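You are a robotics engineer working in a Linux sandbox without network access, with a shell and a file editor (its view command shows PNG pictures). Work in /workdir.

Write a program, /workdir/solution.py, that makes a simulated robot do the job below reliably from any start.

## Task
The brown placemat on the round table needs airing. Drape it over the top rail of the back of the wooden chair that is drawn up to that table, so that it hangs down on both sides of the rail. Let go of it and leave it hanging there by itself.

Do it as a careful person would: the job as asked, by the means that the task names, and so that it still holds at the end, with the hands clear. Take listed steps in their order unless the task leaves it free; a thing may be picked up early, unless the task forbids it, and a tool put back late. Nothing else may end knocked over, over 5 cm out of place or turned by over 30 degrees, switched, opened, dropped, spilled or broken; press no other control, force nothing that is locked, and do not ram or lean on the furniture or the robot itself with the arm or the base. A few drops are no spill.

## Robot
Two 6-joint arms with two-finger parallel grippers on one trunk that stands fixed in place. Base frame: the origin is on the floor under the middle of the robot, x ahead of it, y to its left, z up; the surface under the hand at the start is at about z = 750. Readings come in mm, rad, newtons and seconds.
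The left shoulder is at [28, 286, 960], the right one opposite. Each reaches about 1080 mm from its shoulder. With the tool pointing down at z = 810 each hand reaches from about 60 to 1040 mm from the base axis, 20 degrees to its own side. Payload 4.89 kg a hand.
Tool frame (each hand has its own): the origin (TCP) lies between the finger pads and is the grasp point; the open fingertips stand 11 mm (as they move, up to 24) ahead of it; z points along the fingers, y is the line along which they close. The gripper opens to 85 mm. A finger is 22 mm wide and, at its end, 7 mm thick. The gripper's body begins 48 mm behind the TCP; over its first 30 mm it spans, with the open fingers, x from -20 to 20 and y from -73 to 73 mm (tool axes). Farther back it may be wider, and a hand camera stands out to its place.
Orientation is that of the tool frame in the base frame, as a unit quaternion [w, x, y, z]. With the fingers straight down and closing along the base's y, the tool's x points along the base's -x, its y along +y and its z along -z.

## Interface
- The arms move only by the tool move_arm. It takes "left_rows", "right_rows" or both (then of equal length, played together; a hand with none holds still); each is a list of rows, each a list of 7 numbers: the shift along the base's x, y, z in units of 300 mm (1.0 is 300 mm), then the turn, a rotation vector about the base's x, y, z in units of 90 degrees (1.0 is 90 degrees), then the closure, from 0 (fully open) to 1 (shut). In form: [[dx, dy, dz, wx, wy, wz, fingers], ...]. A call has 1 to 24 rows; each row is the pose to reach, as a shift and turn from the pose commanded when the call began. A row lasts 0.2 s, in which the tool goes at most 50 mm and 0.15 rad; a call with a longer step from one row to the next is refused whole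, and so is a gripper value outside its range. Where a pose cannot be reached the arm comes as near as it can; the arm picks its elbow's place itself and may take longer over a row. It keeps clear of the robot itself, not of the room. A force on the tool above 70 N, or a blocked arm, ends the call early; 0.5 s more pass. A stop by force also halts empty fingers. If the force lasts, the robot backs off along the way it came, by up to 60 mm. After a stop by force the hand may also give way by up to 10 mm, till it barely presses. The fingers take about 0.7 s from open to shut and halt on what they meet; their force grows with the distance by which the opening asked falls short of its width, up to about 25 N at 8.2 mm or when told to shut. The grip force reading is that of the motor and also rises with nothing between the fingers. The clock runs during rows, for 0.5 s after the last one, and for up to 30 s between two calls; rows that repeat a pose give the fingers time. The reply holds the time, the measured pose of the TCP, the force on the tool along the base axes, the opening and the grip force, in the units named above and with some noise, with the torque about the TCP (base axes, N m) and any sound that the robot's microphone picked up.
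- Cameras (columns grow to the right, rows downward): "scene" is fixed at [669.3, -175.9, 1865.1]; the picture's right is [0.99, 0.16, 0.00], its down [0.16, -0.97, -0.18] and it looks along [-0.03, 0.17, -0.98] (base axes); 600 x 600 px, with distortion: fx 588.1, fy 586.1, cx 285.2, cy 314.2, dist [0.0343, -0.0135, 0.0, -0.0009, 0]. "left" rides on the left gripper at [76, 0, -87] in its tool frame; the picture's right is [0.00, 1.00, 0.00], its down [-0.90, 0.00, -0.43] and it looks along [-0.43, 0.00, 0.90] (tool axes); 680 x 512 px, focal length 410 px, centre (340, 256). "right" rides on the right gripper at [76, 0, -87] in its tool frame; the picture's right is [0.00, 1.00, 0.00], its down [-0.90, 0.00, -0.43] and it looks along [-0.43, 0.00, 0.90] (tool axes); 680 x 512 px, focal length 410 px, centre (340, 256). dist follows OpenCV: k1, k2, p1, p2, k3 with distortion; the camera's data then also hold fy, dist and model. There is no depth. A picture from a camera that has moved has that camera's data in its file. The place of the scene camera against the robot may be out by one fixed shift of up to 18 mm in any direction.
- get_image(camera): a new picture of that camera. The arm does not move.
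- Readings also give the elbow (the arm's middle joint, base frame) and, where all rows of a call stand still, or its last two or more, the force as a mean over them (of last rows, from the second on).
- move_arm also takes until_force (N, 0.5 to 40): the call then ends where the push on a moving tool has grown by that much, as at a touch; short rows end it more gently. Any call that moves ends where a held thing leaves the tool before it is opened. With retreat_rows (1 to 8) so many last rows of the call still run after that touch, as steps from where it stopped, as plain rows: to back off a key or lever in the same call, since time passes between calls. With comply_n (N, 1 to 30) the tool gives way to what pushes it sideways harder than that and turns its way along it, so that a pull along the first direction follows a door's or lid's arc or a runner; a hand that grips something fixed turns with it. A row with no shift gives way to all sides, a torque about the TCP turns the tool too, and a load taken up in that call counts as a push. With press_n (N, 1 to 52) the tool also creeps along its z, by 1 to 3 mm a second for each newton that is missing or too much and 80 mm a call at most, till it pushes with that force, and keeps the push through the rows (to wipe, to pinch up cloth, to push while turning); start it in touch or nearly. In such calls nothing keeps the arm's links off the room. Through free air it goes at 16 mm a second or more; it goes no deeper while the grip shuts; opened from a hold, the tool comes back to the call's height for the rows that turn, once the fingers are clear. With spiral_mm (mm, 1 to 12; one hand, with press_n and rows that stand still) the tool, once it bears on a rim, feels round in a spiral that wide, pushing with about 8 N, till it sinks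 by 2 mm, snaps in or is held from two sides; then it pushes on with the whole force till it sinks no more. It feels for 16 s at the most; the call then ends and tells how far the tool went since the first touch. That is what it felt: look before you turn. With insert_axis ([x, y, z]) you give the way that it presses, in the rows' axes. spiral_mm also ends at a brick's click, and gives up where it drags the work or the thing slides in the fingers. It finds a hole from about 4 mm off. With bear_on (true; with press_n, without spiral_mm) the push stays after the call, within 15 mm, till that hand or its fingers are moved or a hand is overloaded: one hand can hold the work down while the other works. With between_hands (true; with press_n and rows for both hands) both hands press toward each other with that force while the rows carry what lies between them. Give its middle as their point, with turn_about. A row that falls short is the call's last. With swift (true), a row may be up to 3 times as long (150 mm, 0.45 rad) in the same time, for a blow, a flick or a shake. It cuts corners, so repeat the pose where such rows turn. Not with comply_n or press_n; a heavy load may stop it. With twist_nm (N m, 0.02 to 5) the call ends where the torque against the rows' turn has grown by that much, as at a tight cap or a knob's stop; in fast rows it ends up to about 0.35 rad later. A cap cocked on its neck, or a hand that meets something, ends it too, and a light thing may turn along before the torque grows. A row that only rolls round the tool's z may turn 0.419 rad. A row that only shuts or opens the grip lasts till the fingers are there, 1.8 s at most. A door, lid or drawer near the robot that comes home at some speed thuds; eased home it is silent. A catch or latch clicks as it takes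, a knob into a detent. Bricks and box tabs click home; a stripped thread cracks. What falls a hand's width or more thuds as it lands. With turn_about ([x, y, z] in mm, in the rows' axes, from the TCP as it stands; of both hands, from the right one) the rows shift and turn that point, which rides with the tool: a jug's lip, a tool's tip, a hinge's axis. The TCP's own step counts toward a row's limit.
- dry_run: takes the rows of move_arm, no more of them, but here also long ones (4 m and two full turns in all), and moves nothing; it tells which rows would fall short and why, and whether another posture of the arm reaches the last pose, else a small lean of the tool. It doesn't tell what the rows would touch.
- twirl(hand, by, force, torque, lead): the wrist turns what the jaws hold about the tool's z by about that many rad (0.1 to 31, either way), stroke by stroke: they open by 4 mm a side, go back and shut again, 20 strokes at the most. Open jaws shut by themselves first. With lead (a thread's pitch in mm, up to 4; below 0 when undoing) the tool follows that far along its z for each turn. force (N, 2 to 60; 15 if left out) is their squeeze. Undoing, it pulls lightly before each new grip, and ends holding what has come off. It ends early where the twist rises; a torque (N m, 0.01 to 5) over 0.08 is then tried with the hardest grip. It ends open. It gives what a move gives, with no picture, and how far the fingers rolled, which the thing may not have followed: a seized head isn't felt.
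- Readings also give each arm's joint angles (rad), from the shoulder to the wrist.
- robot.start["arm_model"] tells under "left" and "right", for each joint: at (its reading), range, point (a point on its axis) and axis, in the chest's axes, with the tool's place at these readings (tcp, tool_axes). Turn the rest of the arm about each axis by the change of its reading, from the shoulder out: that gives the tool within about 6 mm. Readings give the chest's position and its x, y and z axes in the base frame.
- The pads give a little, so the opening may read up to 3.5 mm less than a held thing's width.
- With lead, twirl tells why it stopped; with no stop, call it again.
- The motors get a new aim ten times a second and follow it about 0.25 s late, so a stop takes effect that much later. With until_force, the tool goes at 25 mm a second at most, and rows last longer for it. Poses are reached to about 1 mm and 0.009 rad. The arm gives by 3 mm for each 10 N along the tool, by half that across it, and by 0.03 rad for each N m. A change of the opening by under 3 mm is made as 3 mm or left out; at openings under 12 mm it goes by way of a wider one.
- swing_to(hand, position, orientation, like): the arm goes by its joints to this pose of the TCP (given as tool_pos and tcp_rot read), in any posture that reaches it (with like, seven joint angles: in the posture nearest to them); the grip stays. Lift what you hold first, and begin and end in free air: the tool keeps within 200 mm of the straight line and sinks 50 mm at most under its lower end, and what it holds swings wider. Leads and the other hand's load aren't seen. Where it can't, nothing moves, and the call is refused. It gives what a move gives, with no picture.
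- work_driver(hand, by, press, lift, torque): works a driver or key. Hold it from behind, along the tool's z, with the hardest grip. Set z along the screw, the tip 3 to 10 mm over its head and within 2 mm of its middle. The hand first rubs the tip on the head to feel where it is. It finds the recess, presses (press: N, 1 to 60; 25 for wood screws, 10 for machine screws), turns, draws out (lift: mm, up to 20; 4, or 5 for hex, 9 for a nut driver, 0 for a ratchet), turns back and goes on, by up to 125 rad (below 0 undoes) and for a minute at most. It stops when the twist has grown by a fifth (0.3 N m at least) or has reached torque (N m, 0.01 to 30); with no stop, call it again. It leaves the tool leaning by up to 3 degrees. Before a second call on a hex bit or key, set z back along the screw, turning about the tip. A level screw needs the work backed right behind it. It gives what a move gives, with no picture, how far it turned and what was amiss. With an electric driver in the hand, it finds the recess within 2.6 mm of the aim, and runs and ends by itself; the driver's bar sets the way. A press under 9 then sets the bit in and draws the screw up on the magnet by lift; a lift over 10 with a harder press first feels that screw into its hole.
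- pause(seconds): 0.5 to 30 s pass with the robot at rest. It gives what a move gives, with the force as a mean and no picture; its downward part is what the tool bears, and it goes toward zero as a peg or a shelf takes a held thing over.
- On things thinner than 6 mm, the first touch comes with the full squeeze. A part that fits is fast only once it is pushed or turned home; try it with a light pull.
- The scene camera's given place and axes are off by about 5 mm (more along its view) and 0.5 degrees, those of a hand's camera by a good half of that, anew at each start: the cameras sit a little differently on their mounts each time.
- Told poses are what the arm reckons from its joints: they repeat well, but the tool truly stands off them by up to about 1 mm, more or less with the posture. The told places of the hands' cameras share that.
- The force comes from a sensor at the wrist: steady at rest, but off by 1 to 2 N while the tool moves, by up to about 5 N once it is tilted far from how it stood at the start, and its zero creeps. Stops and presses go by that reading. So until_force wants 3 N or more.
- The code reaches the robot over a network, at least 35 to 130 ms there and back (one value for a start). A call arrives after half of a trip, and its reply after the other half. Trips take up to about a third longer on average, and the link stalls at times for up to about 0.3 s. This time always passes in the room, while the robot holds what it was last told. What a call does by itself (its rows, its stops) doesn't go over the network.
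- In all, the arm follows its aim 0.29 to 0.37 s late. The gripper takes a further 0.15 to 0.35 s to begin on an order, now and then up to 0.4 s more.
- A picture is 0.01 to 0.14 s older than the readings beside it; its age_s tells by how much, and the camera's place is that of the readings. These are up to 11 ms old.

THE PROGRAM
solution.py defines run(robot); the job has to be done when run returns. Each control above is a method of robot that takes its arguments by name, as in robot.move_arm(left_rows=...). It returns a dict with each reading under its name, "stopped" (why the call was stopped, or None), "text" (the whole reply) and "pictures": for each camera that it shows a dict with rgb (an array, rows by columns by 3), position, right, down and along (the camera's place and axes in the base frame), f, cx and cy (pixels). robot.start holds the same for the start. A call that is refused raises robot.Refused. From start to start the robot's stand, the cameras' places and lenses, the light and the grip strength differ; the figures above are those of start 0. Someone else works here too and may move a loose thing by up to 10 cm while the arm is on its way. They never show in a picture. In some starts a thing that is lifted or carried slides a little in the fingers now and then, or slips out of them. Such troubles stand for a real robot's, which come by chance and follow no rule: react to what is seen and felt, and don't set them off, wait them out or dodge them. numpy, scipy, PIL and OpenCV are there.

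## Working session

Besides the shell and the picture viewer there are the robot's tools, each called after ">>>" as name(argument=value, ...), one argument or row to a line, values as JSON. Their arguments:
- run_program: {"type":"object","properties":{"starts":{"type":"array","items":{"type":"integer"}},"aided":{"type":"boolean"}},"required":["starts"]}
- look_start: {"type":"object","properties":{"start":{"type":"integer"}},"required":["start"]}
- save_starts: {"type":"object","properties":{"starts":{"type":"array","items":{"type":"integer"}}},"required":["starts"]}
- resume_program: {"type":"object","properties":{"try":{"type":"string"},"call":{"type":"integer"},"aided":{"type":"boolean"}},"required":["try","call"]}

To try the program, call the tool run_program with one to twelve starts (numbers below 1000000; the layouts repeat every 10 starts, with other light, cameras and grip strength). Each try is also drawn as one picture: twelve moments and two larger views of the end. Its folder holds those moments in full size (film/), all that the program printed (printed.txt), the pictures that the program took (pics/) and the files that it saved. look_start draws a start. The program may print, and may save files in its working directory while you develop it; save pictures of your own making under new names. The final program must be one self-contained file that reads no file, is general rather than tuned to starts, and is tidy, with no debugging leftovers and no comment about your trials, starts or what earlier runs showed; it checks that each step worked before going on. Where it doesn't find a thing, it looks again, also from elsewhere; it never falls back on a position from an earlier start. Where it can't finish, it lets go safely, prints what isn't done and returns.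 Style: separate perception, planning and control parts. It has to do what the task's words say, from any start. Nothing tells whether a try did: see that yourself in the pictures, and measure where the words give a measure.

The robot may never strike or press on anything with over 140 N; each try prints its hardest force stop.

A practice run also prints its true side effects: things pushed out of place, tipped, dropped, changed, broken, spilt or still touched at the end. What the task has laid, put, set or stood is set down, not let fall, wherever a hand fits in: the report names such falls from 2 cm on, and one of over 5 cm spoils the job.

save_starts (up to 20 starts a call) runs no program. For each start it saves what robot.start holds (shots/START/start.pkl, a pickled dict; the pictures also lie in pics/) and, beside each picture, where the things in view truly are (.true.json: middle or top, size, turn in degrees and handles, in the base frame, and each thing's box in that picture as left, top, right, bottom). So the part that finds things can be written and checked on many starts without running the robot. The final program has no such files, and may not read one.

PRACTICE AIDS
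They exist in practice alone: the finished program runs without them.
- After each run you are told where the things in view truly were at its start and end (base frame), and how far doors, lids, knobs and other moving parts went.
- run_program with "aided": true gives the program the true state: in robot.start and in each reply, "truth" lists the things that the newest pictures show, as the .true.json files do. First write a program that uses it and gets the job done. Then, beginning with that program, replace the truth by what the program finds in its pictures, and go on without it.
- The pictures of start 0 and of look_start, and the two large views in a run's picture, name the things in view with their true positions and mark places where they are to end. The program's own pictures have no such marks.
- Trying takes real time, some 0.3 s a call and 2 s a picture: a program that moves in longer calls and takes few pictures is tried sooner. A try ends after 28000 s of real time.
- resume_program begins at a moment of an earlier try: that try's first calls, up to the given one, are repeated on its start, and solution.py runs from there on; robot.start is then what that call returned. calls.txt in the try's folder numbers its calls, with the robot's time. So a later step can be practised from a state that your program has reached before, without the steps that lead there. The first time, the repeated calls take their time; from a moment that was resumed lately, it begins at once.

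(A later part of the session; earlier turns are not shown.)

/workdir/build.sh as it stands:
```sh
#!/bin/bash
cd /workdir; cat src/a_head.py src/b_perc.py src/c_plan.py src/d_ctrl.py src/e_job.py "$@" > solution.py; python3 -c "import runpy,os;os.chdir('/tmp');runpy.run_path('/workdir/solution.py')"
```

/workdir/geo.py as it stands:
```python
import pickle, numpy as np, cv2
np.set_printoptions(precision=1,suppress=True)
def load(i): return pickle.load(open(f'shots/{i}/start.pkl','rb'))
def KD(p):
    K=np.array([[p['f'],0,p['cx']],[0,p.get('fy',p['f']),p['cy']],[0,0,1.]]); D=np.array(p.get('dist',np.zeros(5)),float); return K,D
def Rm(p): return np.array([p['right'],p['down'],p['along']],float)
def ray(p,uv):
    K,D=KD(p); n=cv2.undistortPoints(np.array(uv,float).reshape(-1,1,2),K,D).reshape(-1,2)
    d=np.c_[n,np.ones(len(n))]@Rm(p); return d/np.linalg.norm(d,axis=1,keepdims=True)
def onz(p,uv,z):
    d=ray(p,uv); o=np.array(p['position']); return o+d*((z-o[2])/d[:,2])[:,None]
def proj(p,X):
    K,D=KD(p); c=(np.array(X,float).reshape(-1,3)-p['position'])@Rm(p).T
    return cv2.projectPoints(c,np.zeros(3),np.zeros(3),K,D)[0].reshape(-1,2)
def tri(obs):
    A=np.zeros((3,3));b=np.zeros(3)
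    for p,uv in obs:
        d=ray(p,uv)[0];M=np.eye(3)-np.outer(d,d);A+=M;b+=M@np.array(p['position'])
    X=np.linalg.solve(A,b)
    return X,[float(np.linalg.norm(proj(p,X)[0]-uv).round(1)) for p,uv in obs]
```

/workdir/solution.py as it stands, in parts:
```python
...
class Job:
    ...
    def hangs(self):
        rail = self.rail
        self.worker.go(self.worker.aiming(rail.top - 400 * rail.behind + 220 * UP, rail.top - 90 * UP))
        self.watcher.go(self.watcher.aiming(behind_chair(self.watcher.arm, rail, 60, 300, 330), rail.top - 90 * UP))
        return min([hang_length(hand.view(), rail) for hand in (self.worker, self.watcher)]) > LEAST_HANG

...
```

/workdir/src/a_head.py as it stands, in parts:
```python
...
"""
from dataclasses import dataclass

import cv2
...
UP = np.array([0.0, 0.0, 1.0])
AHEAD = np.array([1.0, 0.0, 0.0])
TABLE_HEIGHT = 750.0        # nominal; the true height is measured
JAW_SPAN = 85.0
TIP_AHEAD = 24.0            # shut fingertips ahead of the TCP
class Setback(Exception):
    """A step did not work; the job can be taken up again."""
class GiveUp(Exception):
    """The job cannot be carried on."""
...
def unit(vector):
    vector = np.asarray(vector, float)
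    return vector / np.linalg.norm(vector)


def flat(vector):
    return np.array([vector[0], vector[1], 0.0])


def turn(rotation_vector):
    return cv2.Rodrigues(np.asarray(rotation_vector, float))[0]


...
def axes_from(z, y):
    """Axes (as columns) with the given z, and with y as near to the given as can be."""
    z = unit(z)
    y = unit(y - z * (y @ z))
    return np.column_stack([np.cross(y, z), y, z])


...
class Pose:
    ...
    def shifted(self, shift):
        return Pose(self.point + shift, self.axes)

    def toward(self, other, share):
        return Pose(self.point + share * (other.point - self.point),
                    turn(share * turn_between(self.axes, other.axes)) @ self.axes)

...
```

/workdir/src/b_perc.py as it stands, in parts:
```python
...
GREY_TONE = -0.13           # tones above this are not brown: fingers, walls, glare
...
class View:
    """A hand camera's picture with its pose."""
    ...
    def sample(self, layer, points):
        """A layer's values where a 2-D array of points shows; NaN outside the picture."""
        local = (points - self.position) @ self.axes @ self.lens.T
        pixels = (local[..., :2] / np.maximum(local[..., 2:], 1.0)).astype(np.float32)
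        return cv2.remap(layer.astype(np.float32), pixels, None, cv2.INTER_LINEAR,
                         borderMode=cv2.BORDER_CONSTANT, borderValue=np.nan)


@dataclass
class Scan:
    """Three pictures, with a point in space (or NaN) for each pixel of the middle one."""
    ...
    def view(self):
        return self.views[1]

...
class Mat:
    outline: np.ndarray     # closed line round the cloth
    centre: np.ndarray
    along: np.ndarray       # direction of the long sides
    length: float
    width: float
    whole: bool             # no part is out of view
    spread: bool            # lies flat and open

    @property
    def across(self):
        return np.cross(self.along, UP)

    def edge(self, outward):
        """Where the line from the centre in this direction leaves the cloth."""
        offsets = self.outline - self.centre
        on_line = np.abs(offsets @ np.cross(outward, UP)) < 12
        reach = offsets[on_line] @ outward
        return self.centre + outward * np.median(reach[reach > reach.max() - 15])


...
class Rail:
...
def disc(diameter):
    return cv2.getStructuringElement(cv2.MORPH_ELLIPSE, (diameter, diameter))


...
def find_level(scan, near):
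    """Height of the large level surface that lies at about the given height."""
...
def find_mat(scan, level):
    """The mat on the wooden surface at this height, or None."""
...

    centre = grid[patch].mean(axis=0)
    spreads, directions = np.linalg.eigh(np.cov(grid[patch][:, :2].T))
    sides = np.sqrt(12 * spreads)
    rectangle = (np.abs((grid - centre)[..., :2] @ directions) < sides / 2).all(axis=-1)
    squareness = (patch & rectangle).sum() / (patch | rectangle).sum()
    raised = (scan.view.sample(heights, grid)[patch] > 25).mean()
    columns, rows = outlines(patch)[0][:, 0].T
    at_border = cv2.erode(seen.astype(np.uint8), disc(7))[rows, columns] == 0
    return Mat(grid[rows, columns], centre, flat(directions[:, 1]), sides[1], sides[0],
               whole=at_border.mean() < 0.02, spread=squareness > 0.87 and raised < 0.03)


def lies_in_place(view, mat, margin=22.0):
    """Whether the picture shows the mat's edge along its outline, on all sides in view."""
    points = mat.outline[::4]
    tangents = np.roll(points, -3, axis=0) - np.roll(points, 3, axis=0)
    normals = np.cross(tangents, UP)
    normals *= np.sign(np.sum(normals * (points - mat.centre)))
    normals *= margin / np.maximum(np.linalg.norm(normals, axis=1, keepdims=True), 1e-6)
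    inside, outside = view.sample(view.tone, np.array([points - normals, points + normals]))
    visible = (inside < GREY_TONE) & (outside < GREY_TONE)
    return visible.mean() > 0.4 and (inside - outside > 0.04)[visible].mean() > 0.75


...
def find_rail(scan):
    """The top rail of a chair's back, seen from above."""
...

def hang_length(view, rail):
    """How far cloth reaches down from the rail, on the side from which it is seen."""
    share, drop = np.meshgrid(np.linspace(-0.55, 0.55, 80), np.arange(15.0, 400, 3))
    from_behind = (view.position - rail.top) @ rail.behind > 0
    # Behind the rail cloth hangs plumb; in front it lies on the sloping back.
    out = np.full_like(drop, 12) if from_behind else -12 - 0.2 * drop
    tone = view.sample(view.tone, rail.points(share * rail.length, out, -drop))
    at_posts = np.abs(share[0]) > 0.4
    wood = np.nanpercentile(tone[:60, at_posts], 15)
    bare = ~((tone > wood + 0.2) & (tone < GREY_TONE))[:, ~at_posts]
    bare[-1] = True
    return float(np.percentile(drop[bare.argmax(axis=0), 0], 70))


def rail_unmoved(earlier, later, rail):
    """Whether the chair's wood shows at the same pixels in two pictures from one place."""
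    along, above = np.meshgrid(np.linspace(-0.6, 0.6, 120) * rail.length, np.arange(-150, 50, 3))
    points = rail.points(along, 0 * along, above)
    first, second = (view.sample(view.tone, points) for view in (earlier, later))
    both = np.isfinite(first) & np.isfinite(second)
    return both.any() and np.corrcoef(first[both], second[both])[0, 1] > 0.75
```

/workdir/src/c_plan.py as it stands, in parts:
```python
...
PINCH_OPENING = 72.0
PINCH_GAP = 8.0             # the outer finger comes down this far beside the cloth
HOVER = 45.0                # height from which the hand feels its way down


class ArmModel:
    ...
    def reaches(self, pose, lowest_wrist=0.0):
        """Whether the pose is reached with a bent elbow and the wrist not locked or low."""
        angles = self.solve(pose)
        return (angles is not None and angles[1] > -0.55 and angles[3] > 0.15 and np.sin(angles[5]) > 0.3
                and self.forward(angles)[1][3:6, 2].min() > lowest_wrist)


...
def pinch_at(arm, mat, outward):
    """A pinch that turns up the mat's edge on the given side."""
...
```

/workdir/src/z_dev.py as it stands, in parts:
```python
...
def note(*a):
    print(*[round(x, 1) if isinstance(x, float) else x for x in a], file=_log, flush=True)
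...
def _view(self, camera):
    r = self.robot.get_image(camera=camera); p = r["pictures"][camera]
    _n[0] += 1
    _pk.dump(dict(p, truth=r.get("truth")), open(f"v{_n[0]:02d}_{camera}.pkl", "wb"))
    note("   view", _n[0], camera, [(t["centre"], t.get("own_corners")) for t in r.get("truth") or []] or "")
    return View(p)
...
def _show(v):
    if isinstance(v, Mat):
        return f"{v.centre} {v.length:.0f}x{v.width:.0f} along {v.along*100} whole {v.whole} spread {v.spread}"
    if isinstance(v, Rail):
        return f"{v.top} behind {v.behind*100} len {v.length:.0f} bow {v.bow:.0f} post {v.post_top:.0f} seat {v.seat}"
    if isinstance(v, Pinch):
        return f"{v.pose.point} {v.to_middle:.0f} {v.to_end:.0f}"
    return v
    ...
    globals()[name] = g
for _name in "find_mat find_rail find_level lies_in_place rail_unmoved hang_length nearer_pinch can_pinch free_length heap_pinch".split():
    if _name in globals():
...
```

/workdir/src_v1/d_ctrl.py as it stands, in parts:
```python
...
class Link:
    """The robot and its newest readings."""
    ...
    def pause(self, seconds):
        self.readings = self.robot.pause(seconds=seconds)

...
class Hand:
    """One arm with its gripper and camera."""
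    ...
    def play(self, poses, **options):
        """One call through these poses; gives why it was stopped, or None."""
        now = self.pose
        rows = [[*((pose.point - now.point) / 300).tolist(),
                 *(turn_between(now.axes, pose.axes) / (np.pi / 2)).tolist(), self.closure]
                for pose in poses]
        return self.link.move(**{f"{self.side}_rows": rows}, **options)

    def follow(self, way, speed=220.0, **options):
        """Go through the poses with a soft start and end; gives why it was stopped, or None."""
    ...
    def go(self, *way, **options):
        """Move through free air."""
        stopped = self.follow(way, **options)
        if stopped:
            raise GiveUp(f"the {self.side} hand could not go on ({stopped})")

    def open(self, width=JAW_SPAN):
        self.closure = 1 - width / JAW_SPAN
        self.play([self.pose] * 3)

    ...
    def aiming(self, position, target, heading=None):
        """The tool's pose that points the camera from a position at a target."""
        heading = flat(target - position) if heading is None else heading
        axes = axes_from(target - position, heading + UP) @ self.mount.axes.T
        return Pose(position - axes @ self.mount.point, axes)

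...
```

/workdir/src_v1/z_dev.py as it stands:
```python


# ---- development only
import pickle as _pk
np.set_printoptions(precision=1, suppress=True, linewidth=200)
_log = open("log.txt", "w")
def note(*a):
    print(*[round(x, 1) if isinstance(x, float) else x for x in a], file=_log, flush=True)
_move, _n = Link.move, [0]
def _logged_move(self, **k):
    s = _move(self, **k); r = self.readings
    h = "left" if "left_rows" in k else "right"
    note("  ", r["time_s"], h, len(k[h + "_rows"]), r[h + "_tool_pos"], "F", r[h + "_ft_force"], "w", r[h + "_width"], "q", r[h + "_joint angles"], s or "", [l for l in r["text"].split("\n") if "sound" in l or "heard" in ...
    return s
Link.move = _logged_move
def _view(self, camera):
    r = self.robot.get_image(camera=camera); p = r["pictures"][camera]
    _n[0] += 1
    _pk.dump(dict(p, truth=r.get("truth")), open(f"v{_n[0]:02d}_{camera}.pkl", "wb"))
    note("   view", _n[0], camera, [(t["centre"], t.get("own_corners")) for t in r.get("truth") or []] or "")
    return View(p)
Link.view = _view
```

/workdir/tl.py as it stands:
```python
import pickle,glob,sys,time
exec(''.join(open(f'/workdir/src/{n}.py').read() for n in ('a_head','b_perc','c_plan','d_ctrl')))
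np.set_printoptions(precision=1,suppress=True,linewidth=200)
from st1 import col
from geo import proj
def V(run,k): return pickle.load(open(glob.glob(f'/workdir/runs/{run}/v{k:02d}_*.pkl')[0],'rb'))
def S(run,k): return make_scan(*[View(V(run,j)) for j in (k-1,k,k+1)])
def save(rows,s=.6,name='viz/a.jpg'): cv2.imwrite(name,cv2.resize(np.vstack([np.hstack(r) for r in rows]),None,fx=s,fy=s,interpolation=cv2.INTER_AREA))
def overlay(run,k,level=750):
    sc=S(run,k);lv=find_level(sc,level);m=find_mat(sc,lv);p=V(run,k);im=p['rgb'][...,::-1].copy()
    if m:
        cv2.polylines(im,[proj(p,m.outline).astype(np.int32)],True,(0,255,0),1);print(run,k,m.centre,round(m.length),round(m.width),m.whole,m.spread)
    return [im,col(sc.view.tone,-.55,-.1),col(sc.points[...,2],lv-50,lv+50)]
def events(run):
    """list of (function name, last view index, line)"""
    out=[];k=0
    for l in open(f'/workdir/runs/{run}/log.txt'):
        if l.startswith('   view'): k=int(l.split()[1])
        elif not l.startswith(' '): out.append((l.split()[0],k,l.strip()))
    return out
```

```bash
cd /workdir && python3 - <<'E'
p='src/b_perc.py';s=open(p).read()
s=s.replace('''    outline: np.ndarray     # closed line round the cloth
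    centre: np.ndarray
    along: np.ndarray       # direction of the long sides
    length: float
    width: float
    whole: bool             # no part is out of view
    spread: bool            # lies flat and open

    @property
    def across(self):
        return np.cross(self.along, UP)
''','''    outline: np.ndarray     # closed line round the cloth
    cut_off: np.ndarray     # the outline's points that lie at the end of the surface in view
    centre: np.ndarray
    along: np.ndarray       # direction of the long sides
    length: float
    width: float
    spread: bool            # lies flat and open

    @property
    def whole(self):
        return self.cut_off.mean() < 0.02
''')
s=s.replace('''    at_border = cv2.erode(seen.astype(np.uint8), disc(7))[rows, columns] == 0
    return Mat(grid[rows, columns], centre, flat(directions[:, 1]), sides[1], sides[0],
               whole=at_border.mean() < 0.02, spread=squareness > 0.87 and raised < 0.03)
''','''    cut_off = cv2.erode(seen.astype(np.uint8), disc(7))[rows, columns] == 0
    return Mat(grid[rows, columns], cut_off, centre, flat(directions[:, 1]), sides[1], sides[0],
               spread=squareness > 0.87 and raised < 0.03)
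''')
s=s.replace("(inside - outside > 0.04)[visible].mean() > 0.75","(inside - outside > 0.04)[visible].mean() > 0.8")
i=s.index('def hang_length');j=s.index('def rail_unmoved')
s=s[:i]+'''def find_obstacles(scan, level):
    """Level places at which something stands well above this height."""
    cells, counts = np.unique(scan.points[scan.points[..., 2] > level + 150][:, :2] // 20,
                              axis=0, return_counts=True)
    return 20 * cells[counts > 30] + 10


def dangling_length(scan, tip, lowest):
    """How far cloth hangs down from the fingertips, or None if none is seen."""
    points = scan.points[(scan.view.tone < GREY_TONE) & (scan.points[..., 2] > lowest)]
    drops = tip[2] - points[np.linalg.norm((points - tip)[:, :2], axis=1) < 220, 2]
    return float(np.percentile(drops, 99.5)) if (drops > 100).sum() > 500 else None


def draped_length(view, rail):
    """How far cloth reaches down from the rail, on the side from which it is seen."""
    share, drop = np.meshgrid(np.linspace(-0.4, 0.4, 60), np.arange(15.0, 400, 3))
    from_behind = (view.position - rail.top) @ rail.behind > 0
    # Behind the rail cloth hangs plumb; in front it lies on the sloping back.
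    out = np.full_like(drop, 12) if from_behind else -12 - 0.2 * drop
    tone = view.sample(view.tone, rail.points(share * rail.length, out, -drop))
    wood = tone < 0.65 * np.percentile(view.tone, 1)
    return float(np.percentile(drop[wood.argmax(axis=0), 0], 70))


'''+s[j:]
open(p,'w').write(s)

p='src/c_plan.py';s=open(p).read()
i=s.index('@dataclass\nclass Pinch')
s=s[:i]+'''def pinch_at(arm, edge, outward):
    """The pose that turns up the cloth's edge at this point, or None if out of reach."""
    point = edge - outward * (PINCH_OPENING / 2 - PINCH_GAP)
    away = unit(flat(point - arm.base))
    closing = outward if outward @ np.cross(UP, away) > 0 else -outward
    for lean in (0.0, 0.09, 0.18):
        pose = Pose(point, axes_from(lean * (away - outward * (away @ outward)) - UP, closing))
        if arm.reaches(pose.shifted(HOVER * UP)):
            return pose
    return None


def first_pinch(arm, mat, edges):
    """The pinch at the first of these points of the mat that is in reach, or None."""
    pinches = (pinch_at(arm, edge, unit(edge - mat.centre)) for edge in edges)
    return next(filter(None, pinches), None)


def plan_side_pinch(arm, mat):
    """A pinch in the middle of a short side, from which a spread mat hangs open."""
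    edges = [mat.edge(mat.along), mat.edge(-mat.along)]
    return first_pinch(arm, mat, sorted(edges, key=lambda edge: np.linalg.norm(edge - arm.base)))


def plan_heap_pinch(arm, mat, obstacles):
    """A pinch as far out on a crumpled mat as there is room for the hand."""
    offsets = mat.outline[~mat.cut_off][::8] - mat.centre
    offsets = np.vstack([offsets, 0.6 * offsets, 0.2 * offsets])
    edges = mat.centre + offsets[np.argsort(-np.linalg.norm(offsets, axis=1))]
    return first_pinch(arm, mat, [
        edge for edge in edges if (np.linalg.norm(obstacles - edge[:2], axis=1) > HAND_ROOM).all()])


def plan_pull(arm, mat):
    """A pinch on the near side, and a shift that draws the mat closer without turning it."""
    near = unit(flat(arm.base - mat.centre))
    edges = [mat.edge(turn(angle * UP) @ near) for angle in (0, 0.3, -0.3, 0.6, -0.6, 0.9, -0.9)]
    pinch = first_pinch(arm, mat, edges)
    if pinch is None:
        raise GiveUp("the placemat lies out of reach")
    return pinch, 70 * unit(flat(pinch.point - mat.centre))


def carrying_pose(arm, rail, tips, degrees, table_level):
    """The first of these fingertip places that is in reach, leaning toward the rail's far side."""
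    facing = np.sign(rail.behind @ np.cross(UP, rail.top - arm.base))
    for tip in tips:
        for lean in np.radians(sorted(range(0, 95, 5), key=lambda lean: abs(lean - degrees))):
            axes = axes_from(np.sin(lean) * rail.behind - np.cos(lean) * UP,
                             facing * (np.cos(lean) * rail.behind + np.sin(lean) * UP))
            pose = Pose(tip - TIP_AHEAD * axes[:, 2], axes)
            if arm.reaches(pose, lowest_wrist=table_level + 85):
                return pose
    raise GiveUp("the chair's back lies out of reach")


def above(arm, pose, height, inward):
    """The pose raised to a height and drawn toward the arm's base."""
    return Pose(flat(pose.point) + inward * unit(flat(arm.base - pose.point)) + height * UP, pose.axes)


def plan_lift(arm, pinch, hang, rail, table):
    """The way up from a pinch to a place between the table's given point and the seat."""
    tips = [flat(table + share * (rail.seat - table)) + (table[2] + hang) * UP
            for share in (0.5, 0.6, 0.7)]
    return [above(arm, pinch, table[2] + 100, 25), carrying_pose(arm, rail, tips, 25, table[2])]


@dataclass
class Drape:
    """The tool's way, in stretches."""
    ready: Pose             # high above the seat
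    cross: list             # over the rail
    lower: list             # free half down behind the rail, held half over it
    lay: list               # held half down to the chair's back


def plan_drape(arm, hang, rail, table_level):
    """The way of a hand from whose fingertips so much cloth hangs.

    Once the free half hangs behind the rail, the fingertips circle the rail at
    the distance that leaves the mat's middle on top of it.
    """
    def pose(tips, degrees):
        return carrying_pose(arm, rail, tips, degrees, table_level)

    def around_rail(degrees):
        angle = np.radians(degrees)
        return rail.top + (hang - PINCHED) / 2 * (np.cos(angle) * UP - np.sin(angle) * rail.behind)

    def over_rail(*distances):
        return [flat(rail.top) + distance * rail.behind + (rail.post_top + hang + gap) * UP
                for gap in (55, 25) for distance in distances]

    return Drape(
        ready=pose(over_rail(-230), 45),
        cross=[pose(over_rail(65, 45, 25), 70)],
        lower=[pose([around_rail(0) + 40 * rail.behind + 10 * UP], 55)]
        + [pose([around_rail(degrees)], 55 - degrees / 7.5) for degrees in range(0, 121, 20)],
        lay=[pose([around_rail(degrees)], 35) for degrees in (133, 146)])


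def behind_chair(arm, rail, aside, behind, height):
    """A place behind the chair's back, to the side on which the arm stands."""
    side = rail.along * np.sign((arm.base - rail.top) @ rail.along)
    return rail.top + aside * side + behind * rail.behind + height * UP


'''
s=s.replace('''HOVER = 45.0                # height from which the hand feels its way down
''','''PINCHED = PINCH_OPENING - PINCH_GAP     # cloth that a pinch gathers
HOVER = 45.0                # height from which the hand feels its way down
HAND_ROOM = 125.0           # level distance to keep between a pinch and tall things
''')
open(p,'w').write(s)
E
cat > src/e_job.py <<'E'
# =============================================================================
# The job
# =============================================================================

ATTEMPTS = 8
LEAST_DRAPE = 80.0          # the mat has to hang down this far on each side
LONGEST_HANG = 500.0        # a placemat held by a corner


class Job:
    def __init__(self, robot):
        self.link = Link(robot)
        self.worker, self.watcher = Hand(self.link, "right"), Hand(self.link, "left")
        self.table_level = TABLE_HEIGHT
        self.rail = None
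        self.first_mat = None       # the mat as it was first seen
        self.touched = None         # the mat's centre when the hand last reached for it
        self.way_back = []          # the worker's poses since then

    # ---- looking

    def scan_from_above(self, target, heading):
        target = flat(target) + (self.table_level + 100) * UP
        return self.watcher.scan(target + 470 * UP, target, heading)

    def look_for_rail(self):
        ahead = self.watcher.arm.base / 2 + 500 * AHEAD
        looks = [(ahead + shift, AHEAD) for shift in (0, -150 * LEFT, -120 * AHEAD, 120 * LEFT)]
        if self.rail:
            looks.insert(0, (self.rail.top - 50 * self.rail.behind, self.rail.along))
        for target, heading in looks:
            rail = find_rail(self.scan_from_above(target, heading))
            if rail:
                self.rail = rail
                return
        raise GiveUp("the chair's back was not found")

    def look_on_table(self, target):
        way = unit(flat(target - self.worker.arm.base))
        target = flat(target) + self.table_level * UP
        scan = self.worker.scan(target - 420 * way + 600 * UP, target + 40 * way)
        self.table_level = find_level(scan, TABLE_HEIGHT) or self.table_level
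        return find_mat(scan, self.table_level)

    def look_for_mat(self):
        """The mat on the table or else on the seat, and the tall things around it."""
        base = self.worker.arm.base
        for bearing, distance in ((0, 1000), (0.3, 800), (-0.3, 950), (0.25, 1050)):
            mat = self.look_on_table(base + distance * turn(bearing * UP) @ AHEAD)
            if mat and not (mat.whole and mat.spread):
                mat = self.look_on_table(mat.centre) or mat
            if mat:
                return mat, np.zeros((0, 2))
            if self.first_mat:
                scan = self.scan_from_above(self.rail.seat + 70 * self.rail.behind, self.rail.along)
                mat = find_mat(scan, self.rail.seat[2])
                if mat:
                    back = self.rail.points(*np.broadcast_arrays(np.arange(-180, 181, 30), -60, 0))
                    return mat, np.vstack([find_obstacles(scan, mat.centre[2]), back[:, :2]])
                self.stand_aside()
        raise GiveUp("the placemat was found neither on the table nor on the seat")

    def lies_open(self, mat):
        first = self.first_mat
        return mat.whole and mat.spread and mat.length * mat.width > 0.92 * first.length * first.width

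    def stand_aside(self):
        hand = self.watcher
        hand.go(hand.aiming(behind_chair(hand.arm, self.rail, 150, 330, 500), self.rail.top))

    def measure_hang(self):
        tip = self.worker.pose.point + TIP_AHEAD * self.worker.pose.axes[:, 2]
        for height in (450, 350):
            scan = self.watcher.scan(behind_chair(self.watcher.arm, self.rail, 70, 300, height), tip - 300 * UP)
            hang = dangling_length(scan, tip, self.rail.post_top + 20)
            if hang:
                self.stand_aside()
                return hang
        raise Setback("no cloth is seen hanging from the hand")

    def is_draped(self):
        rail, target = self.rail, self.rail.top - 90 * UP
        self.worker.go(self.worker.aiming(rail.top - 400 * rail.behind + 220 * UP, target))
        self.watcher.go(self.watcher.aiming(behind_chair(self.watcher.arm, rail, 60, 300, 330), target))
        return all(draped_length(hand.view(), rail) > LEAST_DRAPE for hand in (self.worker, self.watcher))

    # ---- handling

    def take_hold(self, pinch, mat):
        hand, seat = self.worker, flat(self.rail.seat)
        # A mat that is found twice in one place needs no watching.
        watched = self.lies_open(mat) and (
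            self.touched is None or np.linalg.norm(mat.centre - self.touched) > 15)
        self.touched = mat.centre
        if watched:
            beyond = mat.centre + 150 * unit(flat(mat.centre) - seat)
            self.watcher.go(self.watcher.aiming(seat + (self.table_level + 500) * UP, beyond))
        else:
            self.stand_aside()
        hand.closure = 1 - PINCH_OPENING / JAW_SPAN
        self.way_back = [pinch.shifted(35 * UP)]
        hand.go(above(hand.arm, pinch, self.table_level + 200, 100),
                pinch.shifted((HOVER if watched else 2 * HOVER) * UP))
        if not hand.follow([pinch.shifted(-15 * UP)], until_force=4):
            raise Setback("the fingers met nothing")
        if watched and not lies_in_place(self.watcher.view(), mat):
            raise Setback("the placemat is no longer where it was seen")
        if not hand.pinch():
            raise Setback("the fingers shut on nothing")

    def carry(self, way, **options):
        stopped = self.worker.follow(way, **options)
        if stopped:
            self.link.pause(0.5)
        if not self.worker.holds:
            raise Setback("the placemat slipped out of the fingers")
        if stopped and "until_force" not in options:
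            raise Setback(f"the placemat could not be carried on ({stopped})")
        self.way_back += way

    def let_go(self):
        hand = self.worker
        self.way_back = []
        if hand.closure == 1.0:
            hand.open(42)
        back = hand.pose.shifted(-130 * hand.pose.axes[:, 2])
        hand.follow([back, above(hand.arm, back, max(back.point[2], self.table_level + 130), 0)])
        hand.closure = 0.0

    def back_out(self):
        """Put back what is held by the way that it came, and take the hand clear."""
        if self.worker.holds:
            self.worker.follow(self.way_back[::-1], speed=150)
        if self.way_back:
            self.let_go()

    # ---- steps

    def draw_closer(self, mat):
        pinch, shift = plan_pull(self.worker.arm, mat)
        self.take_hold(pinch, mat)
        raised = self.worker.pose.shifted(8 * UP)
        self.carry([raised, raised.shifted(shift)], speed=100)
        self.let_go()

    def bring_to_chair(self, pinch, hang):
        """Lift the mat to above the seat; gives the plan for the chair as it then stands."""
        arm = self.worker.arm
        table = flat(self.first_mat.centre) + self.table_level * UP
        lift = plan_lift(arm, pinch, hang or LONGEST_HANG, self.rail, table)
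        self.stand_aside()
        self.carry(lift, speed=180)
        for _ in range(3):
            self.look_for_rail()
            self.stand_aside()
            earlier = self.watcher.view()
            plan = plan_drape(arm, hang or LONGEST_HANG, self.rail, self.table_level)
            self.carry([plan.ready], speed=180)
            if hang is None:
                hang = self.measure_hang()
                plan = plan_drape(arm, hang, self.rail, self.table_level)
                self.carry([plan.ready], speed=180)
            if rail_unmoved(earlier, self.watcher.view(), self.rail):
                return plan
            self.carry(lift[-1:], speed=180)
        raise GiveUp("the chair does not stay in one place")

    def drape(self, plan):
        try:
            self.carry(plan.cross, speed=130)
            self.carry(plan.lower, speed=150)
            self.carry(plan.lay, until_force=6)
        except Setback:
            if self.worker.holds:
                raise
        self.let_go()
        if not self.is_draped():
            raise Setback("the placemat does not hang down on both sides of the rail")

    def attempt(self):
        """One go at the job; tells whether it is done."""
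        mat, obstacles = self.look_for_mat()
        self.first_mat = self.first_mat or mat
        if self.lies_open(mat):
            pinch, hang = plan_side_pinch(self.worker.arm, mat), mat.length - PINCHED
        else:
            pinch, hang = plan_heap_pinch(self.worker.arm, mat, obstacles), None
        if pinch is None and len(obstacles):
            raise GiveUp("there is no room to take hold of the placemat on the seat")
        if pinch is None:
            self.draw_closer(mat)
            return False
        self.take_hold(pinch, mat)
        self.drape(self.bring_to_chair(pinch, hang))
        return True

    def do(self):
        self.look_for_rail()
        for _ in range(ATTEMPTS):
            try:
                if self.attempt():
                    return
            except Setback as setback:
                print(f"Starting over: {setback}.")
                self.back_out()
        raise GiveUp("no attempt worked")


def run(robot):
    job = Job(robot)
    try:
        job.do()
        print("The placemat hangs over the chair's top rail.")
    except (GiveUp, robot.Refused) as reason:
        print(f"Not done: the placemat is not draped over the rail; {reason}.")
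        with suppress(robot.Refused):
            job.back_out()
E
python3 - <<'E'
p='/workdir/src/a_head.py';s=open(p).read()
s=s.replace("from dataclasses import dataclass\n","from contextlib import suppress\nfrom dataclasses import dataclass\n")
s=s.replace("AHEAD = np.array([1.0, 0.0, 0.0])\n","AHEAD = np.array([1.0, 0.0, 0.0])\nLEFT = np.array([0.0, 1.0, 0.0])\n")
open(p,'w').write(s)
p='/workdir/src/z_dev.py';s=open(p).read()
s=s.replace('''    if isinstance(v, Pinch):
        return f"{v.pose.point} {v.to_middle:.0f} {v.to_end:.0f}"''','''    if isinstance(v, Pose):
        return f"{v.point} z {v.axes[:,2]*100} y {v.axes[:,1]*100}"''')
s=s.replace("hang_length nearer_pinch can_pinch free_length heap_pinch","draped_length dangling_length plan_side_pinch plan_heap_pinch")
open(p,'w').write(s)
E
./build.sh src/z_dev.py && cat > t_k.py <<'E'
from tl import *
st=pickle.load(open('shots/0/start.pkl','rb'))
class R: start=st
L=Hand(Link(R),'left');W=Hand(Link(R),'right')
for s in (40,41,42):
    run=f'009_start{s}';r=Rail(**pickle.load(open(f'runs/{run}/rail.pkl','rb')));sc=S(run,5);m=find_mat(sc,750)
    kh=[k for n,k,l in events(run) if n=='hang_length'];kb=[k for n,k,l in events(run) if n=='rail_unmoved'][0]
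    t=time.time();p=plan_side_pinch(W.arm,m);print(s,p.point,p.axes[:,2]*100,[round(draped_length(View(V(run,k)),r)) for k in kh+[kb]])
    for hang in (250,397,500):
        try:
            d=plan_drape(W.arm,hang,r,750);l=plan_lift(W.arm,p,hang,r,m.centre)
            print('  ',hang,[(q.point.round().astype(int).tolist(),round(np.degrees(np.arccos(-q.axes[2,2])))) for q in [l[1],d.ready]+d.cross+d.lay[-1:]],round(time.time()-t,1))
        except GiveUp as e: print('  ',hang,e)
E
python3 t_k.py
```

```text
40 [ 951.7 -558.1  750. ] [   0.   -0. -100.] [228, 258, 15]
   250 [([788, -196, 1022], 25), ([564, 16, 1198], 45), ([549, 305, 1189], 70), ([555, 197, 789], 35)] 0.1
   397 [([788, -196, 1169], 25), ([564, 16, 1345], 45), ([549, 305, 1336], 70), ([557, 155, 729], 35)] 0.1
   500 [([789, -200, 1270], 35), ([564, 16, 1448], 45), ([549, 305, 1439], 70), ([558, 127, 686], 35)] 0.2
41 [ 949.  -630.5  750. ] [   0.   -0. -100.] [235, 235, 15]
   250 [([785, -267, 1022], 25), ([563, -54, 1198], 45), ([547, 235, 1190], 70), ([553, 127, 789], 35)] 0.1
   397 [([785, -267, 1169], 25), ([563, -54, 1345], 45), ([547, 235, 1337], 70), ([555, 86, 729], 35)] 0.1
   500 [([786, -270, 1270], 35), ([563, -54, 1448], 45), ([547, 235, 1440], 70), ([557, 57, 686], 35)] 0.2
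42 [ 915.  -592.2  750. ] [   0.   -0. -100.] [231, 258, 15]
   250 [([750, -233, 1022], 25), ([526, -15, 1197], 45), ([510, 274, 1188], 70), ([516, 166, 790], 35)] 0.0
   397 [([750, -233, 1169], 25), ([526, -15, 1344], 45), ([510, 274, 1335], 70), ([518, 125, 729], 35)] 0.1
   500 [([750, -233, 1272], 25), ([526, -15, 1447], 45), ([510, 274, 1438], 70), ([520, 96, 686], 35)] 0.1
```

```bash
cd /workdir && cat > src/z_fault.py <<'E'


# ---- fault injection, development only
import os as _os
_FAULTS = FAULTLIST
_run = run
def run(robot):
    global find_mat, rail_unmoved
    seed = int(abs(robot.start["pictures"]["scene"]["position"][0]) * 10)
    fault = _FAULTS[seed % len(_FAULTS)]
    print("fault", fault); note("fault", fault, _os.getcwd())
    kind = fault[0]
    if kind == "drop":
        _carry, count = Job.carry, [0]
        def carry(self, way, **o):
            count[0] += 1
            if count[0] == fault[1]:
                h = self.worker
                knots = [h.pose] + list(way); x = fault[2] * len(way); k = min(int(x), len(way) - 1)
                h.follow(list(way[:k]) + [knots[k].toward(knots[k + 1], x - k)], speed=180)
                h.open(30); h.closure = 1.0; h.play([h.pose] * 5)
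                note("dropped at", h.pose.point)
                if not h.holds:
                    raise Setback("the placemat slipped out of the fingers")
            return _carry(self, way, **o)
        Job.carry = carry
    if kind == "stale":
        _find, count = find_mat, [0]
        def find_mat(*a):
            m = _find(*a); count[0] += 1
            if count[0] == 1:
                m.centre = m.centre + [*fault[1], 0]; m.outline = m.outline + [*fault[1], 0]
            return m
    if kind == "chair":
        _un, count = rail_unmoved, [0]
        def rail_unmoved(*a):
            count[0] += 1
            return _un(*a) and count[0] > 1
    if kind == "drag":
        job = Job(robot); job.look_for_rail(); mat, _ = job.look_for_mat(); job.first_mat = mat
        d = np.array([*fault[1], 0.0])
        p = first_pinch(job.worker.arm, mat, [mat.edge(unit(d))]) or plan_side_pinch(job.worker.arm, mat)
        job.take_hold(p, mat); r = job.worker.pose.shifted(8 * UP); job.carry([r, r.shifted(d)], speed=100); job.let_go()
        job.first_mat = job.touched = None
        try:
            job.do()
        except GiveUp as e:
            print("Not done", e)
        return
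    if kind == "giveup":
        _carry, count = Job.carry, [0]
        def carry(self, way, **o):
            count[0] += 1
            if count[0] == fault[1]:
                raise GiveUp("test")
            return _carry(self, way, **o)
        Job.carry = carry
    _run(robot)
E
cat > fault.sh <<'E'
#!/bin/bash
cd /workdir; sed "s/FAULTLIST/$1/" src/z_fault.py > /tmp/zf.py; ./build.sh src/z_dev.py /tmp/zf.py
E
chmod +x fault.sh
python3 - <<'E'
import pickle
for i in range(20):
    s=pickle.load(open(f'/workdir/shots/{i}/start.pkl','rb'));x=int(abs(s['pictures']['scene']['position'][0])*10);print(i,x,end='; ')
E
python3 - <<'E'
import pickle
p='/workdir/src/z_fault.py';s=open(p).read()
seeds=[int(abs(pickle.load(open(f'/workdir/shots/{i}/start.pkl','rb'))['pictures']['scene']['position'][0])*10) for i in range(20)]
s=s.replace("fault = _FAULTS[seed % len(_FAULTS)]",f"fault = _FAULTS[int(np.abs(np.array({seeds}) - seed).argmin()) % len(_FAULTS)]")
open(p,'w').write(s)
E
./fault.sh '[("drop",1,0.55),("drop",1,0.7),("drop",1,0.85),("drop",1,1.0),("drop",2,0.5),("drop",2,1.0),("drop",4,0.4),("stale",(60,-60)),("chair",),("giveup",4)]'
```

```text
0 6693; 1 7337; 2 3351; 3 9165; 4 3716; 5 9573; 6 9573; 7 1542; 8 3860; 9 10277; 10 8065; 11 9190; 12 6547; 13 9588; 14 9352; 15 5815; 16 7867; 17 8542; 18 9073; 19 10135; 
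```

>>> run_program(
  starts=[0,1,2,3,4,5,6,7,8,9],
  aided=true,
)

```text
start 0: the program ran to its end; ended at 109 s after 56 calls; force stops 0; side effects: none; picture: runs/010_start0/film.png
truly, at the start (base frame, mm): placemat middle [1011.0, -373.0, 752.0], its own corners [[788.0, -558.0, 753.0], [1091.0, -645.0, 755.0], [1222.0, -201.0, 756.0], [919.0, -114.0, 752.0]], 100% lying open
truly, at the end (base frame, mm): placemat middle [550.0, 253.0, 747.0], its own corners [[400.0, 183.0, 609.0], [706.0, 209.0, 618.0], [695.0, 283.0, 659.0], [397.0, 283.0, 656.0]], 19% lying open
fault ('drop', 1, 0.55)
Starting over: the placemat slipped out of the fingers.
The placemat hangs over the chair's top rail.

start 1: the program ran to its end; ended at 141 s after 80 calls; force stops 0; side effects: none; picture: runs/010_start1/film.png
truly, at the start (base frame, mm): placemat middle [1011.0, -445.0, 752.0], its own corners [[787.0, -629.0, 753.0], [1091.0, -716.0, 755.0], [1221.0, -272.0, 756.0], [919.0, -185.0, 752.0]], 100% lying open
truly, at the end (base frame, mm): placemat middle [560.0, 203.0, 746.0], its own corners [[524.0, 125.0, 706.0], [712.0, 166.0, 843.0], [672.0, 269.0, 550.0], [390.0, 167.0, 614.0]], 22% lying open
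fault ('drop', 1, 0.7)
Starting over: the placemat slipped out of the fingers.
Starting over: the placemat does not hang down on both sides of the rail.
Not done: the placemat is not draped over the rail; the left hand could not go on (the arm fell short).

start 2: the program ran to its end; ended at 126 s after 75 calls; force stops 0; side effects: none; picture: runs/010_start2/film.png
truly, at the start (base frame, mm): placemat middle [975.0, -409.0, 752.0], its own corners [[752.0, -594.0, 753.0], [1055.0, -680.0, 755.0], [1186.0, -237.0, 756.0], [883.0, -150.0, 752.0]], 100% lying open
truly, at the end (base frame, mm): placemat middle [510.0, 233.0, 760.0], its own corners [[606.0, 283.0, 566.0], [343.0, 211.0, 635.0], [496.0, 147.0, 682.0], [691.0, 247.0, 840.0]], 24% lying open
fault ('drop', 1, 0.85)
Starting over: the placemat slipped out of the fingers.
The placemat hangs over the chair's top rail.

start 3: the program ran to its end; ended at 119 s after 68 calls; force stops 0; side effects: none; picture: runs/010_start3/film.png
truly, at the start (base frame, mm): placemat middle [1011.0, -373.0, 752.0], its own corners [[788.0, -558.0, 753.0], [1091.0, -645.0, 755.0], [1222.0, -201.0, 756.0], [919.0, -114.0, 752.0]], 100% lying open
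truly, at the end (base frame, mm): placemat middle [552.0, 260.0, 802.0], its own corners [[589.0, 210.0, 697.0], [702.0, 288.0, 805.0], [620.0, 281.0, 748.0], [509.0, 239.0, 721.0]], 21% lying open
fault ('drop', 1, 1.0)
Starting over: the placemat slipped out of the fingers.
The placemat hangs over the chair's top rail.

start 4: the program ran to its end; ended at 71 s after 43 calls; force stops 0; side effects: none; picture: runs/010_start4/film.png
truly, at the start (base frame, mm): placemat middle [1011.0, -445.0, 752.0], its own corners [[787.0, -629.0, 753.0], [1091.0, -716.0, 755.0], [1221.0, -272.0, 756.0], [919.0, -185.0, 752.0]], 100% lying open
truly, at the end (base frame, mm): placemat middle [737.0, -105.0, 423.0], its own corners [[581.0, -231.0, 471.0], [753.0, 24.0, 450.0], [730.0, -149.0, 268.0], [699.0, -117.0, 452.0]], 27% lying open
fault ('drop', 2, 0.5)
Starting over: the placemat slipped out of the fingers.
Not done: the placemat is not draped over the rail; the left hand could not go on (the arm fell short).

start 5: the program ran to its end; ended at 235 s after 125 calls; force stops 0; side effects: none; picture: runs/010_start5/film.png
truly, at the start (base frame, mm): placemat middle [975.0, -409.0, 752.0], its own corners [[752.0, -594.0, 753.0], [1055.0, -680.0, 755.0], [1186.0, -237.0, 756.0], [883.0, -150.0, 752.0]], 100% lying open
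truly, at the end (base frame, mm): placemat middle [524.0, 233.0, 770.0], its own corners [[456.0, 275.0, 573.0], [708.0, 250.0, 691.0], [566.0, 192.0, 662.0], [533.0, 243.0, 767.0]], 18% lying open
fault ('drop', 2, 1.0)
Starting over: the placemat slipped out of the fingers.
Starting over: the placemat does not hang down on both sides of the rail.
The placemat hangs over the chair's top rail.

start 6: the program ran to its end; ended at 148 s after 79 calls; force stops 0; side effects: none; picture: runs/010_start6/film.png
truly, at the start (base frame, mm): placemat middle [1011.0, -374.0, 752.0], its own corners [[787.0, -558.0, 753.0], [1091.0, -645.0, 755.0], [1221.0, -202.0, 756.0], [919.0, -114.0, 752.0]], 100% lying open
truly, at the end (base frame, mm): placemat middle [556.0, 261.0, 792.0], its own corners [[641.0, 243.0, 861.0], [621.0, 289.0, 638.0], [522.0, 357.0, 790.0], [524.0, 178.0, 724.0]], 21% lying open
fault ('drop', 2, 1.0)
Starting over: the placemat slipped out of the fingers.
The placemat hangs over the chair's top rail.

start 7: the program ran to its end; ended at 87 s after 50 calls; force stops 0; side effects: none; picture: runs/010_start7/film.png
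truly, at the start (base frame, mm): placemat middle [1011.0, -445.0, 752.0], its own corners [[787.0, -629.0, 753.0], [1091.0, -716.0, 755.0], [1221.0, -272.0, 756.0], [919.0, -185.0, 752.0]], 100% lying open
truly, at the end (base frame, mm): placemat middle [551.0, 181.0, 749.0], its own corners [[410.0, 111.0, 618.0], [706.0, 139.0, 627.0], [695.0, 204.0, 648.0], [392.0, 214.0, 650.0]], 21% lying open
fault ('stale', (60, -60))
Starting over: the placemat is no longer where it was seen.
The placemat hangs over the chair's top rail.

start 8: the program ran to its end; ended at 84 s after 50 calls; force stops 0; side effects: none; picture: runs/010_start8/film.png
truly, at the start (base frame, mm): placemat middle [976.0, -409.0, 752.0], its own corners [[752.0, -593.0, 753.0], [1056.0, -680.0, 755.0], [1186.0, -237.0, 756.0], [883.0, -149.0, 752.0]], 100% lying open
truly, at the end (base frame, mm): placemat middle [512.0, 219.0, 748.0], its own corners [[364.0, 149.0, 621.0], [670.0, 177.0, 633.0], [654.0, 268.0, 646.0], [358.0, 239.0, 642.0]], 19% lying open
fault ('chair',)
The placemat hangs over the chair's top rail.

start 9: the program ran to its end; ended at 67 s after 35 calls; force stops 0; side effects: none; picture: runs/010_start9/film.png
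truly, at the start (base frame, mm): placemat middle [1011.0, -374.0, 752.0], its own corners [[787.0, -558.0, 753.0], [1091.0, -645.0, 755.0], [1221.0, -202.0, 756.0], [919.0, -114.0, 752.0]], 100% lying open
truly, at the end (base frame, mm): placemat middle [891.0, -436.0, 753.0], its own corners [[853.0, -722.0, 753.0], [1052.0, -524.0, 752.0], [933.0, -168.0, 756.0], [649.0, -306.0, 752.0]], 99% lying open
fault ('giveup', 4)
Not done: the placemat is not draped over the rail; test.
```

```bash
cd /workdir && for s in 1 2 3 4 5 6; do echo == $s; grep -v '^   ' runs/010_start$s/log.txt | grep -v 'find_level\|find_rail \[\|^fault' | cut -c1-120; done; for s in 1 4; do grep -v view runs/010_start$s/log.txt | tail -3 | cut -c1-200; done; python3 - <<'E'
import cv2,numpy as np
ims=[cv2.imread(f'/workdir/runs/010_start{s}/film.png')[600:] for s in (1,2,3,4,5,6)]
ims=[cv2.resize(i,(800,250),interpolation=cv2.INTER_AREA) for i in ims]
cv2.imwrite('/workdir/viz/s.jpg',np.vstack([np.hstack(ims[i:i+2]) for i in (0,2,4)]))
E
```

```text
== 1
find_mat [1012.2 -442.8  744.1] 464x320 along [30.5 95.2  0. ] whole True spread True
plan_side_pinch [ 951.9 -631.1  744.1] z [   0.   -0. -100.] y [30.5 95.2  0. ]
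lies_in_place True
dropped at [ 868.8 -484.7  968.5]
find_mat [ 949.6 -414.4  755.2] 327x307 along [ 7.1 99.7  0. ] whole True spread False
find_mat [ 937.3 -419.9  750.1] 356x312 along [-86.9 -49.4   0. ] whole True spread False
plan_heap_pinch [ 723.  -486.1  750.1] z [   0.   -0. -100.] y [95.5 29.5  0. ]
dangling_length 364.4
rail_unmoved True
draped_length 127.5
draped_length 24.9
find_mat None
== 2
find_mat [ 977.5 -380.7  748.7] 441x297 along [58.5 81.1  0. ] whole True spread False
find_mat [ 983.9 -410.8  748.2] 463x322 along [30.1 95.4  0. ] whole True spread True
plan_side_pinch [ 924.8 -598.   748.2] z [   0.   -0. -100.] y [30.1 95.4  0. ]
lies_in_place True
dropped at [ 794.6 -342.4 1068.4]
find_mat [ 836.3 -333.9  750. ] 307x196 along [-63.2  77.5   0. ] whole False spread False
find_mat [ 820.9 -331.2  747.4] 326x219 along [-82.9  55.9   0. ] whole True spread False
plan_heap_pinch [ 974.9 -415.   747.4] z [   0.    0. -100.] y [-87.9  47.8   0. ]
dangling_length 425.4
rail_unmoved True
draped_length 204.0
draped_length 348.9
== 3
find_mat [1009.9 -371.1  751.3] 460x317 along [31.1 95.1  0. ] whole True spread True
plan_side_pinch [ 949.1 -557.1  751.3] z [   0.   -0. -100.] y [31.1 95.1  0. ]
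lies_in_place True
dropped at [ 787.6 -196.5 1164.2]
find_mat [ 850.  -159.   739.1] 211x157 along [-98.3  18.6   0. ] whole True spread False
find_mat [ 789.1 -169.4  743.1] 335x167 along [-99.9  -4.4   0. ] whole False spread False
plan_heap_pinch [ 653.  -244.9  743.1] z [   0.   -0. -100.] y [87.4 48.5  0. ]
dangling_length 277.9
rail_unmoved True
draped_length 168.0
draped_length 240.0
== 4
find_mat [1014.3 -445.9  748.1] 460x318 along [30.6 95.2  0. ] whole True spread True
plan_side_pinch [ 954.5 -631.9  748.1] z [   0.   -0. -100.] y [30.6 95.2  0. ]
lies_in_place True
dropped at [ 672.4 -161.6 1254.4]
find_mat None
== 5
find_mat [ 983.8 -410.1  748.9] 460x318 along [31.2 95.   0. ] whole True spread True
plan_side_pinch [ 922.8 -595.8  748.9] z [   0.   -0. -100.] y [31.2 95.   0. ]
lies_in_place True
dropped at [ 530.4  -15.3 1348.6]
find_mat None
find_mat [525.3  55.6 448.1] 332x158 along [-99.1 -13.4   0. ] whole True spread False
plan_heap_pinch [387.6  -4.9 448.1] z [  -0.    0. -100.] y [-91.6 -40.2   0. ]
dangling_length 268.9
rail_unmoved True
draped_length 15.0
find_mat None
find_mat [574.7  32.3 446.9] 335x197 along [-7.8 99.7  0. ] whole True spread False
plan_heap_pinch [518.5 -82.4 446.9] z [   0.   -0. -100.] y [44.  89.8  0. ]
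dangling_length 224.0
rail_unmoved True
draped_length 132.0
draped_length 180.0
== 6
find_mat [1010.2 -374.3  749.9] 459x317 along [31.5 94.9  0. ] whole True spread True
plan_side_pinch [ 948.6 -559.4  749.9] z [   0.   -0. -100.] y [31.5 94.9  0. ]
lies_in_place True
dropped at [ 559.4   18.4 1350.3]
find_mat None
find_mat [557.7  99.9 452. ] 320x232 along [-99.6  -9.4   0. ] whole True spread False
plan_heap_pinch [438.1 -14.9 452. ] z [  -0.    0. -100.] y [-72.1 -69.3   0. ]
dangling_length 284.7
rail_unmoved True
draped_length 138.9
draped_length 222.0
   137.7 left 14 [580.8, 67.6, 1206.9] F [-0.1, 0.2, 0.4] w 85.0 q [0.318, 0.641, 0.0, 0.497, 0.721, 1.41, 0.344]  
   139.4 left 4 [584.2, 6.7, 1205.2] F [0.3, 0.7, 0.8] w 85.0 q [0.394, 0.883, 0.0, 0.051, 0.532, 1.377, 0.415]  
   140.5 left 4 [583.4, 2.0, 1204.5] F [0.2, 0.3, 0.9] w 85.0 q [0.4, 0.901, 0.0, 0.019, 0.522, 1.374, 0.422]  
   68.1 left 12 [582.6, 67.4, 1209.7] F [-0.5, 0.0, 0.8] w 85.1 q [0.319, 0.661, 0.0, 0.45, 0.695, 1.421, 0.332]  
   69.6 left 4 [585.7, 20.9, 1210.1] F [-0.4, -0.2, 0.5] w 85.1 q [0.379, 0.857, 0.0, 0.086, 0.536, 1.396, 0.387]  
   70.7 left 4 [584.6, 15.0, 1209.0] F [-0.4, -0.3, 0.5] w 85.1 q [0.387, 0.887, 0.0, 0.03, 0.513, 1.393, 0.394]  
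```

View /workdir/viz/s.jpg

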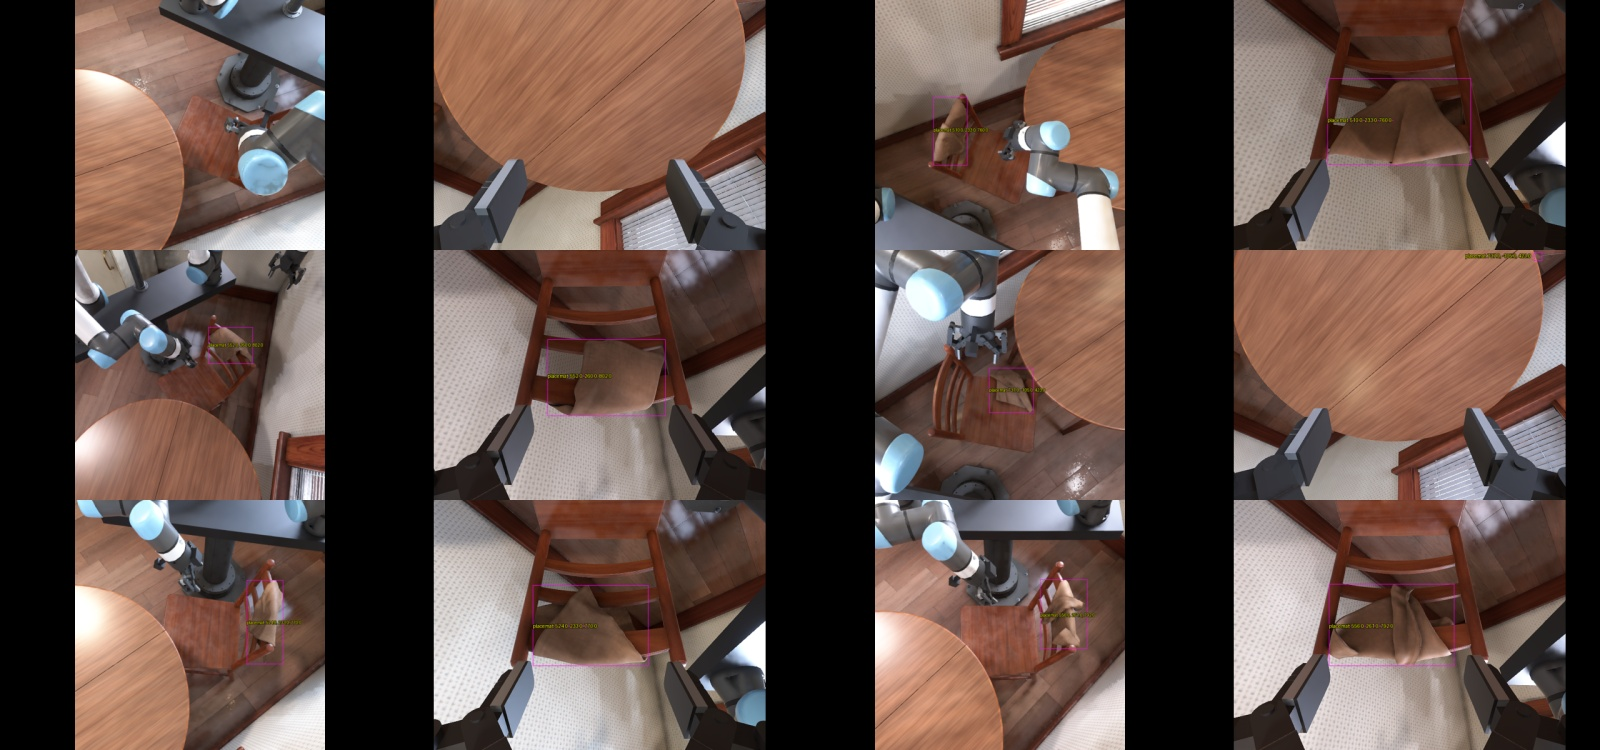

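```bash
cd /workdir && cat > t_g6.py <<'E'
from tl import *
rows=[overlay('010_start2',5)]
for s,n in ((1,1),(3,1),(5,-1)):
    run=f'010_start{s}';ks=[k for nm,k,l in events(run) if nm=='find_mat' and 'None' not in l]
    rows.append(overlay(run,ks[n]-1,750 if s!=5 else 448))
save(rows,.62)
E
python3 t_g6.py
```

```text
010_start2 5 [ 977.5 -380.7  748.7] 441 297 True False
010_start1 9 [ 949.6 -414.4  755.2] 327 307 True False
010_start3 9 [ 850.  -159.   739.1] 211 157 True False
010_start5 31 [574.5  32.2 449.8] 334 196 True False
```

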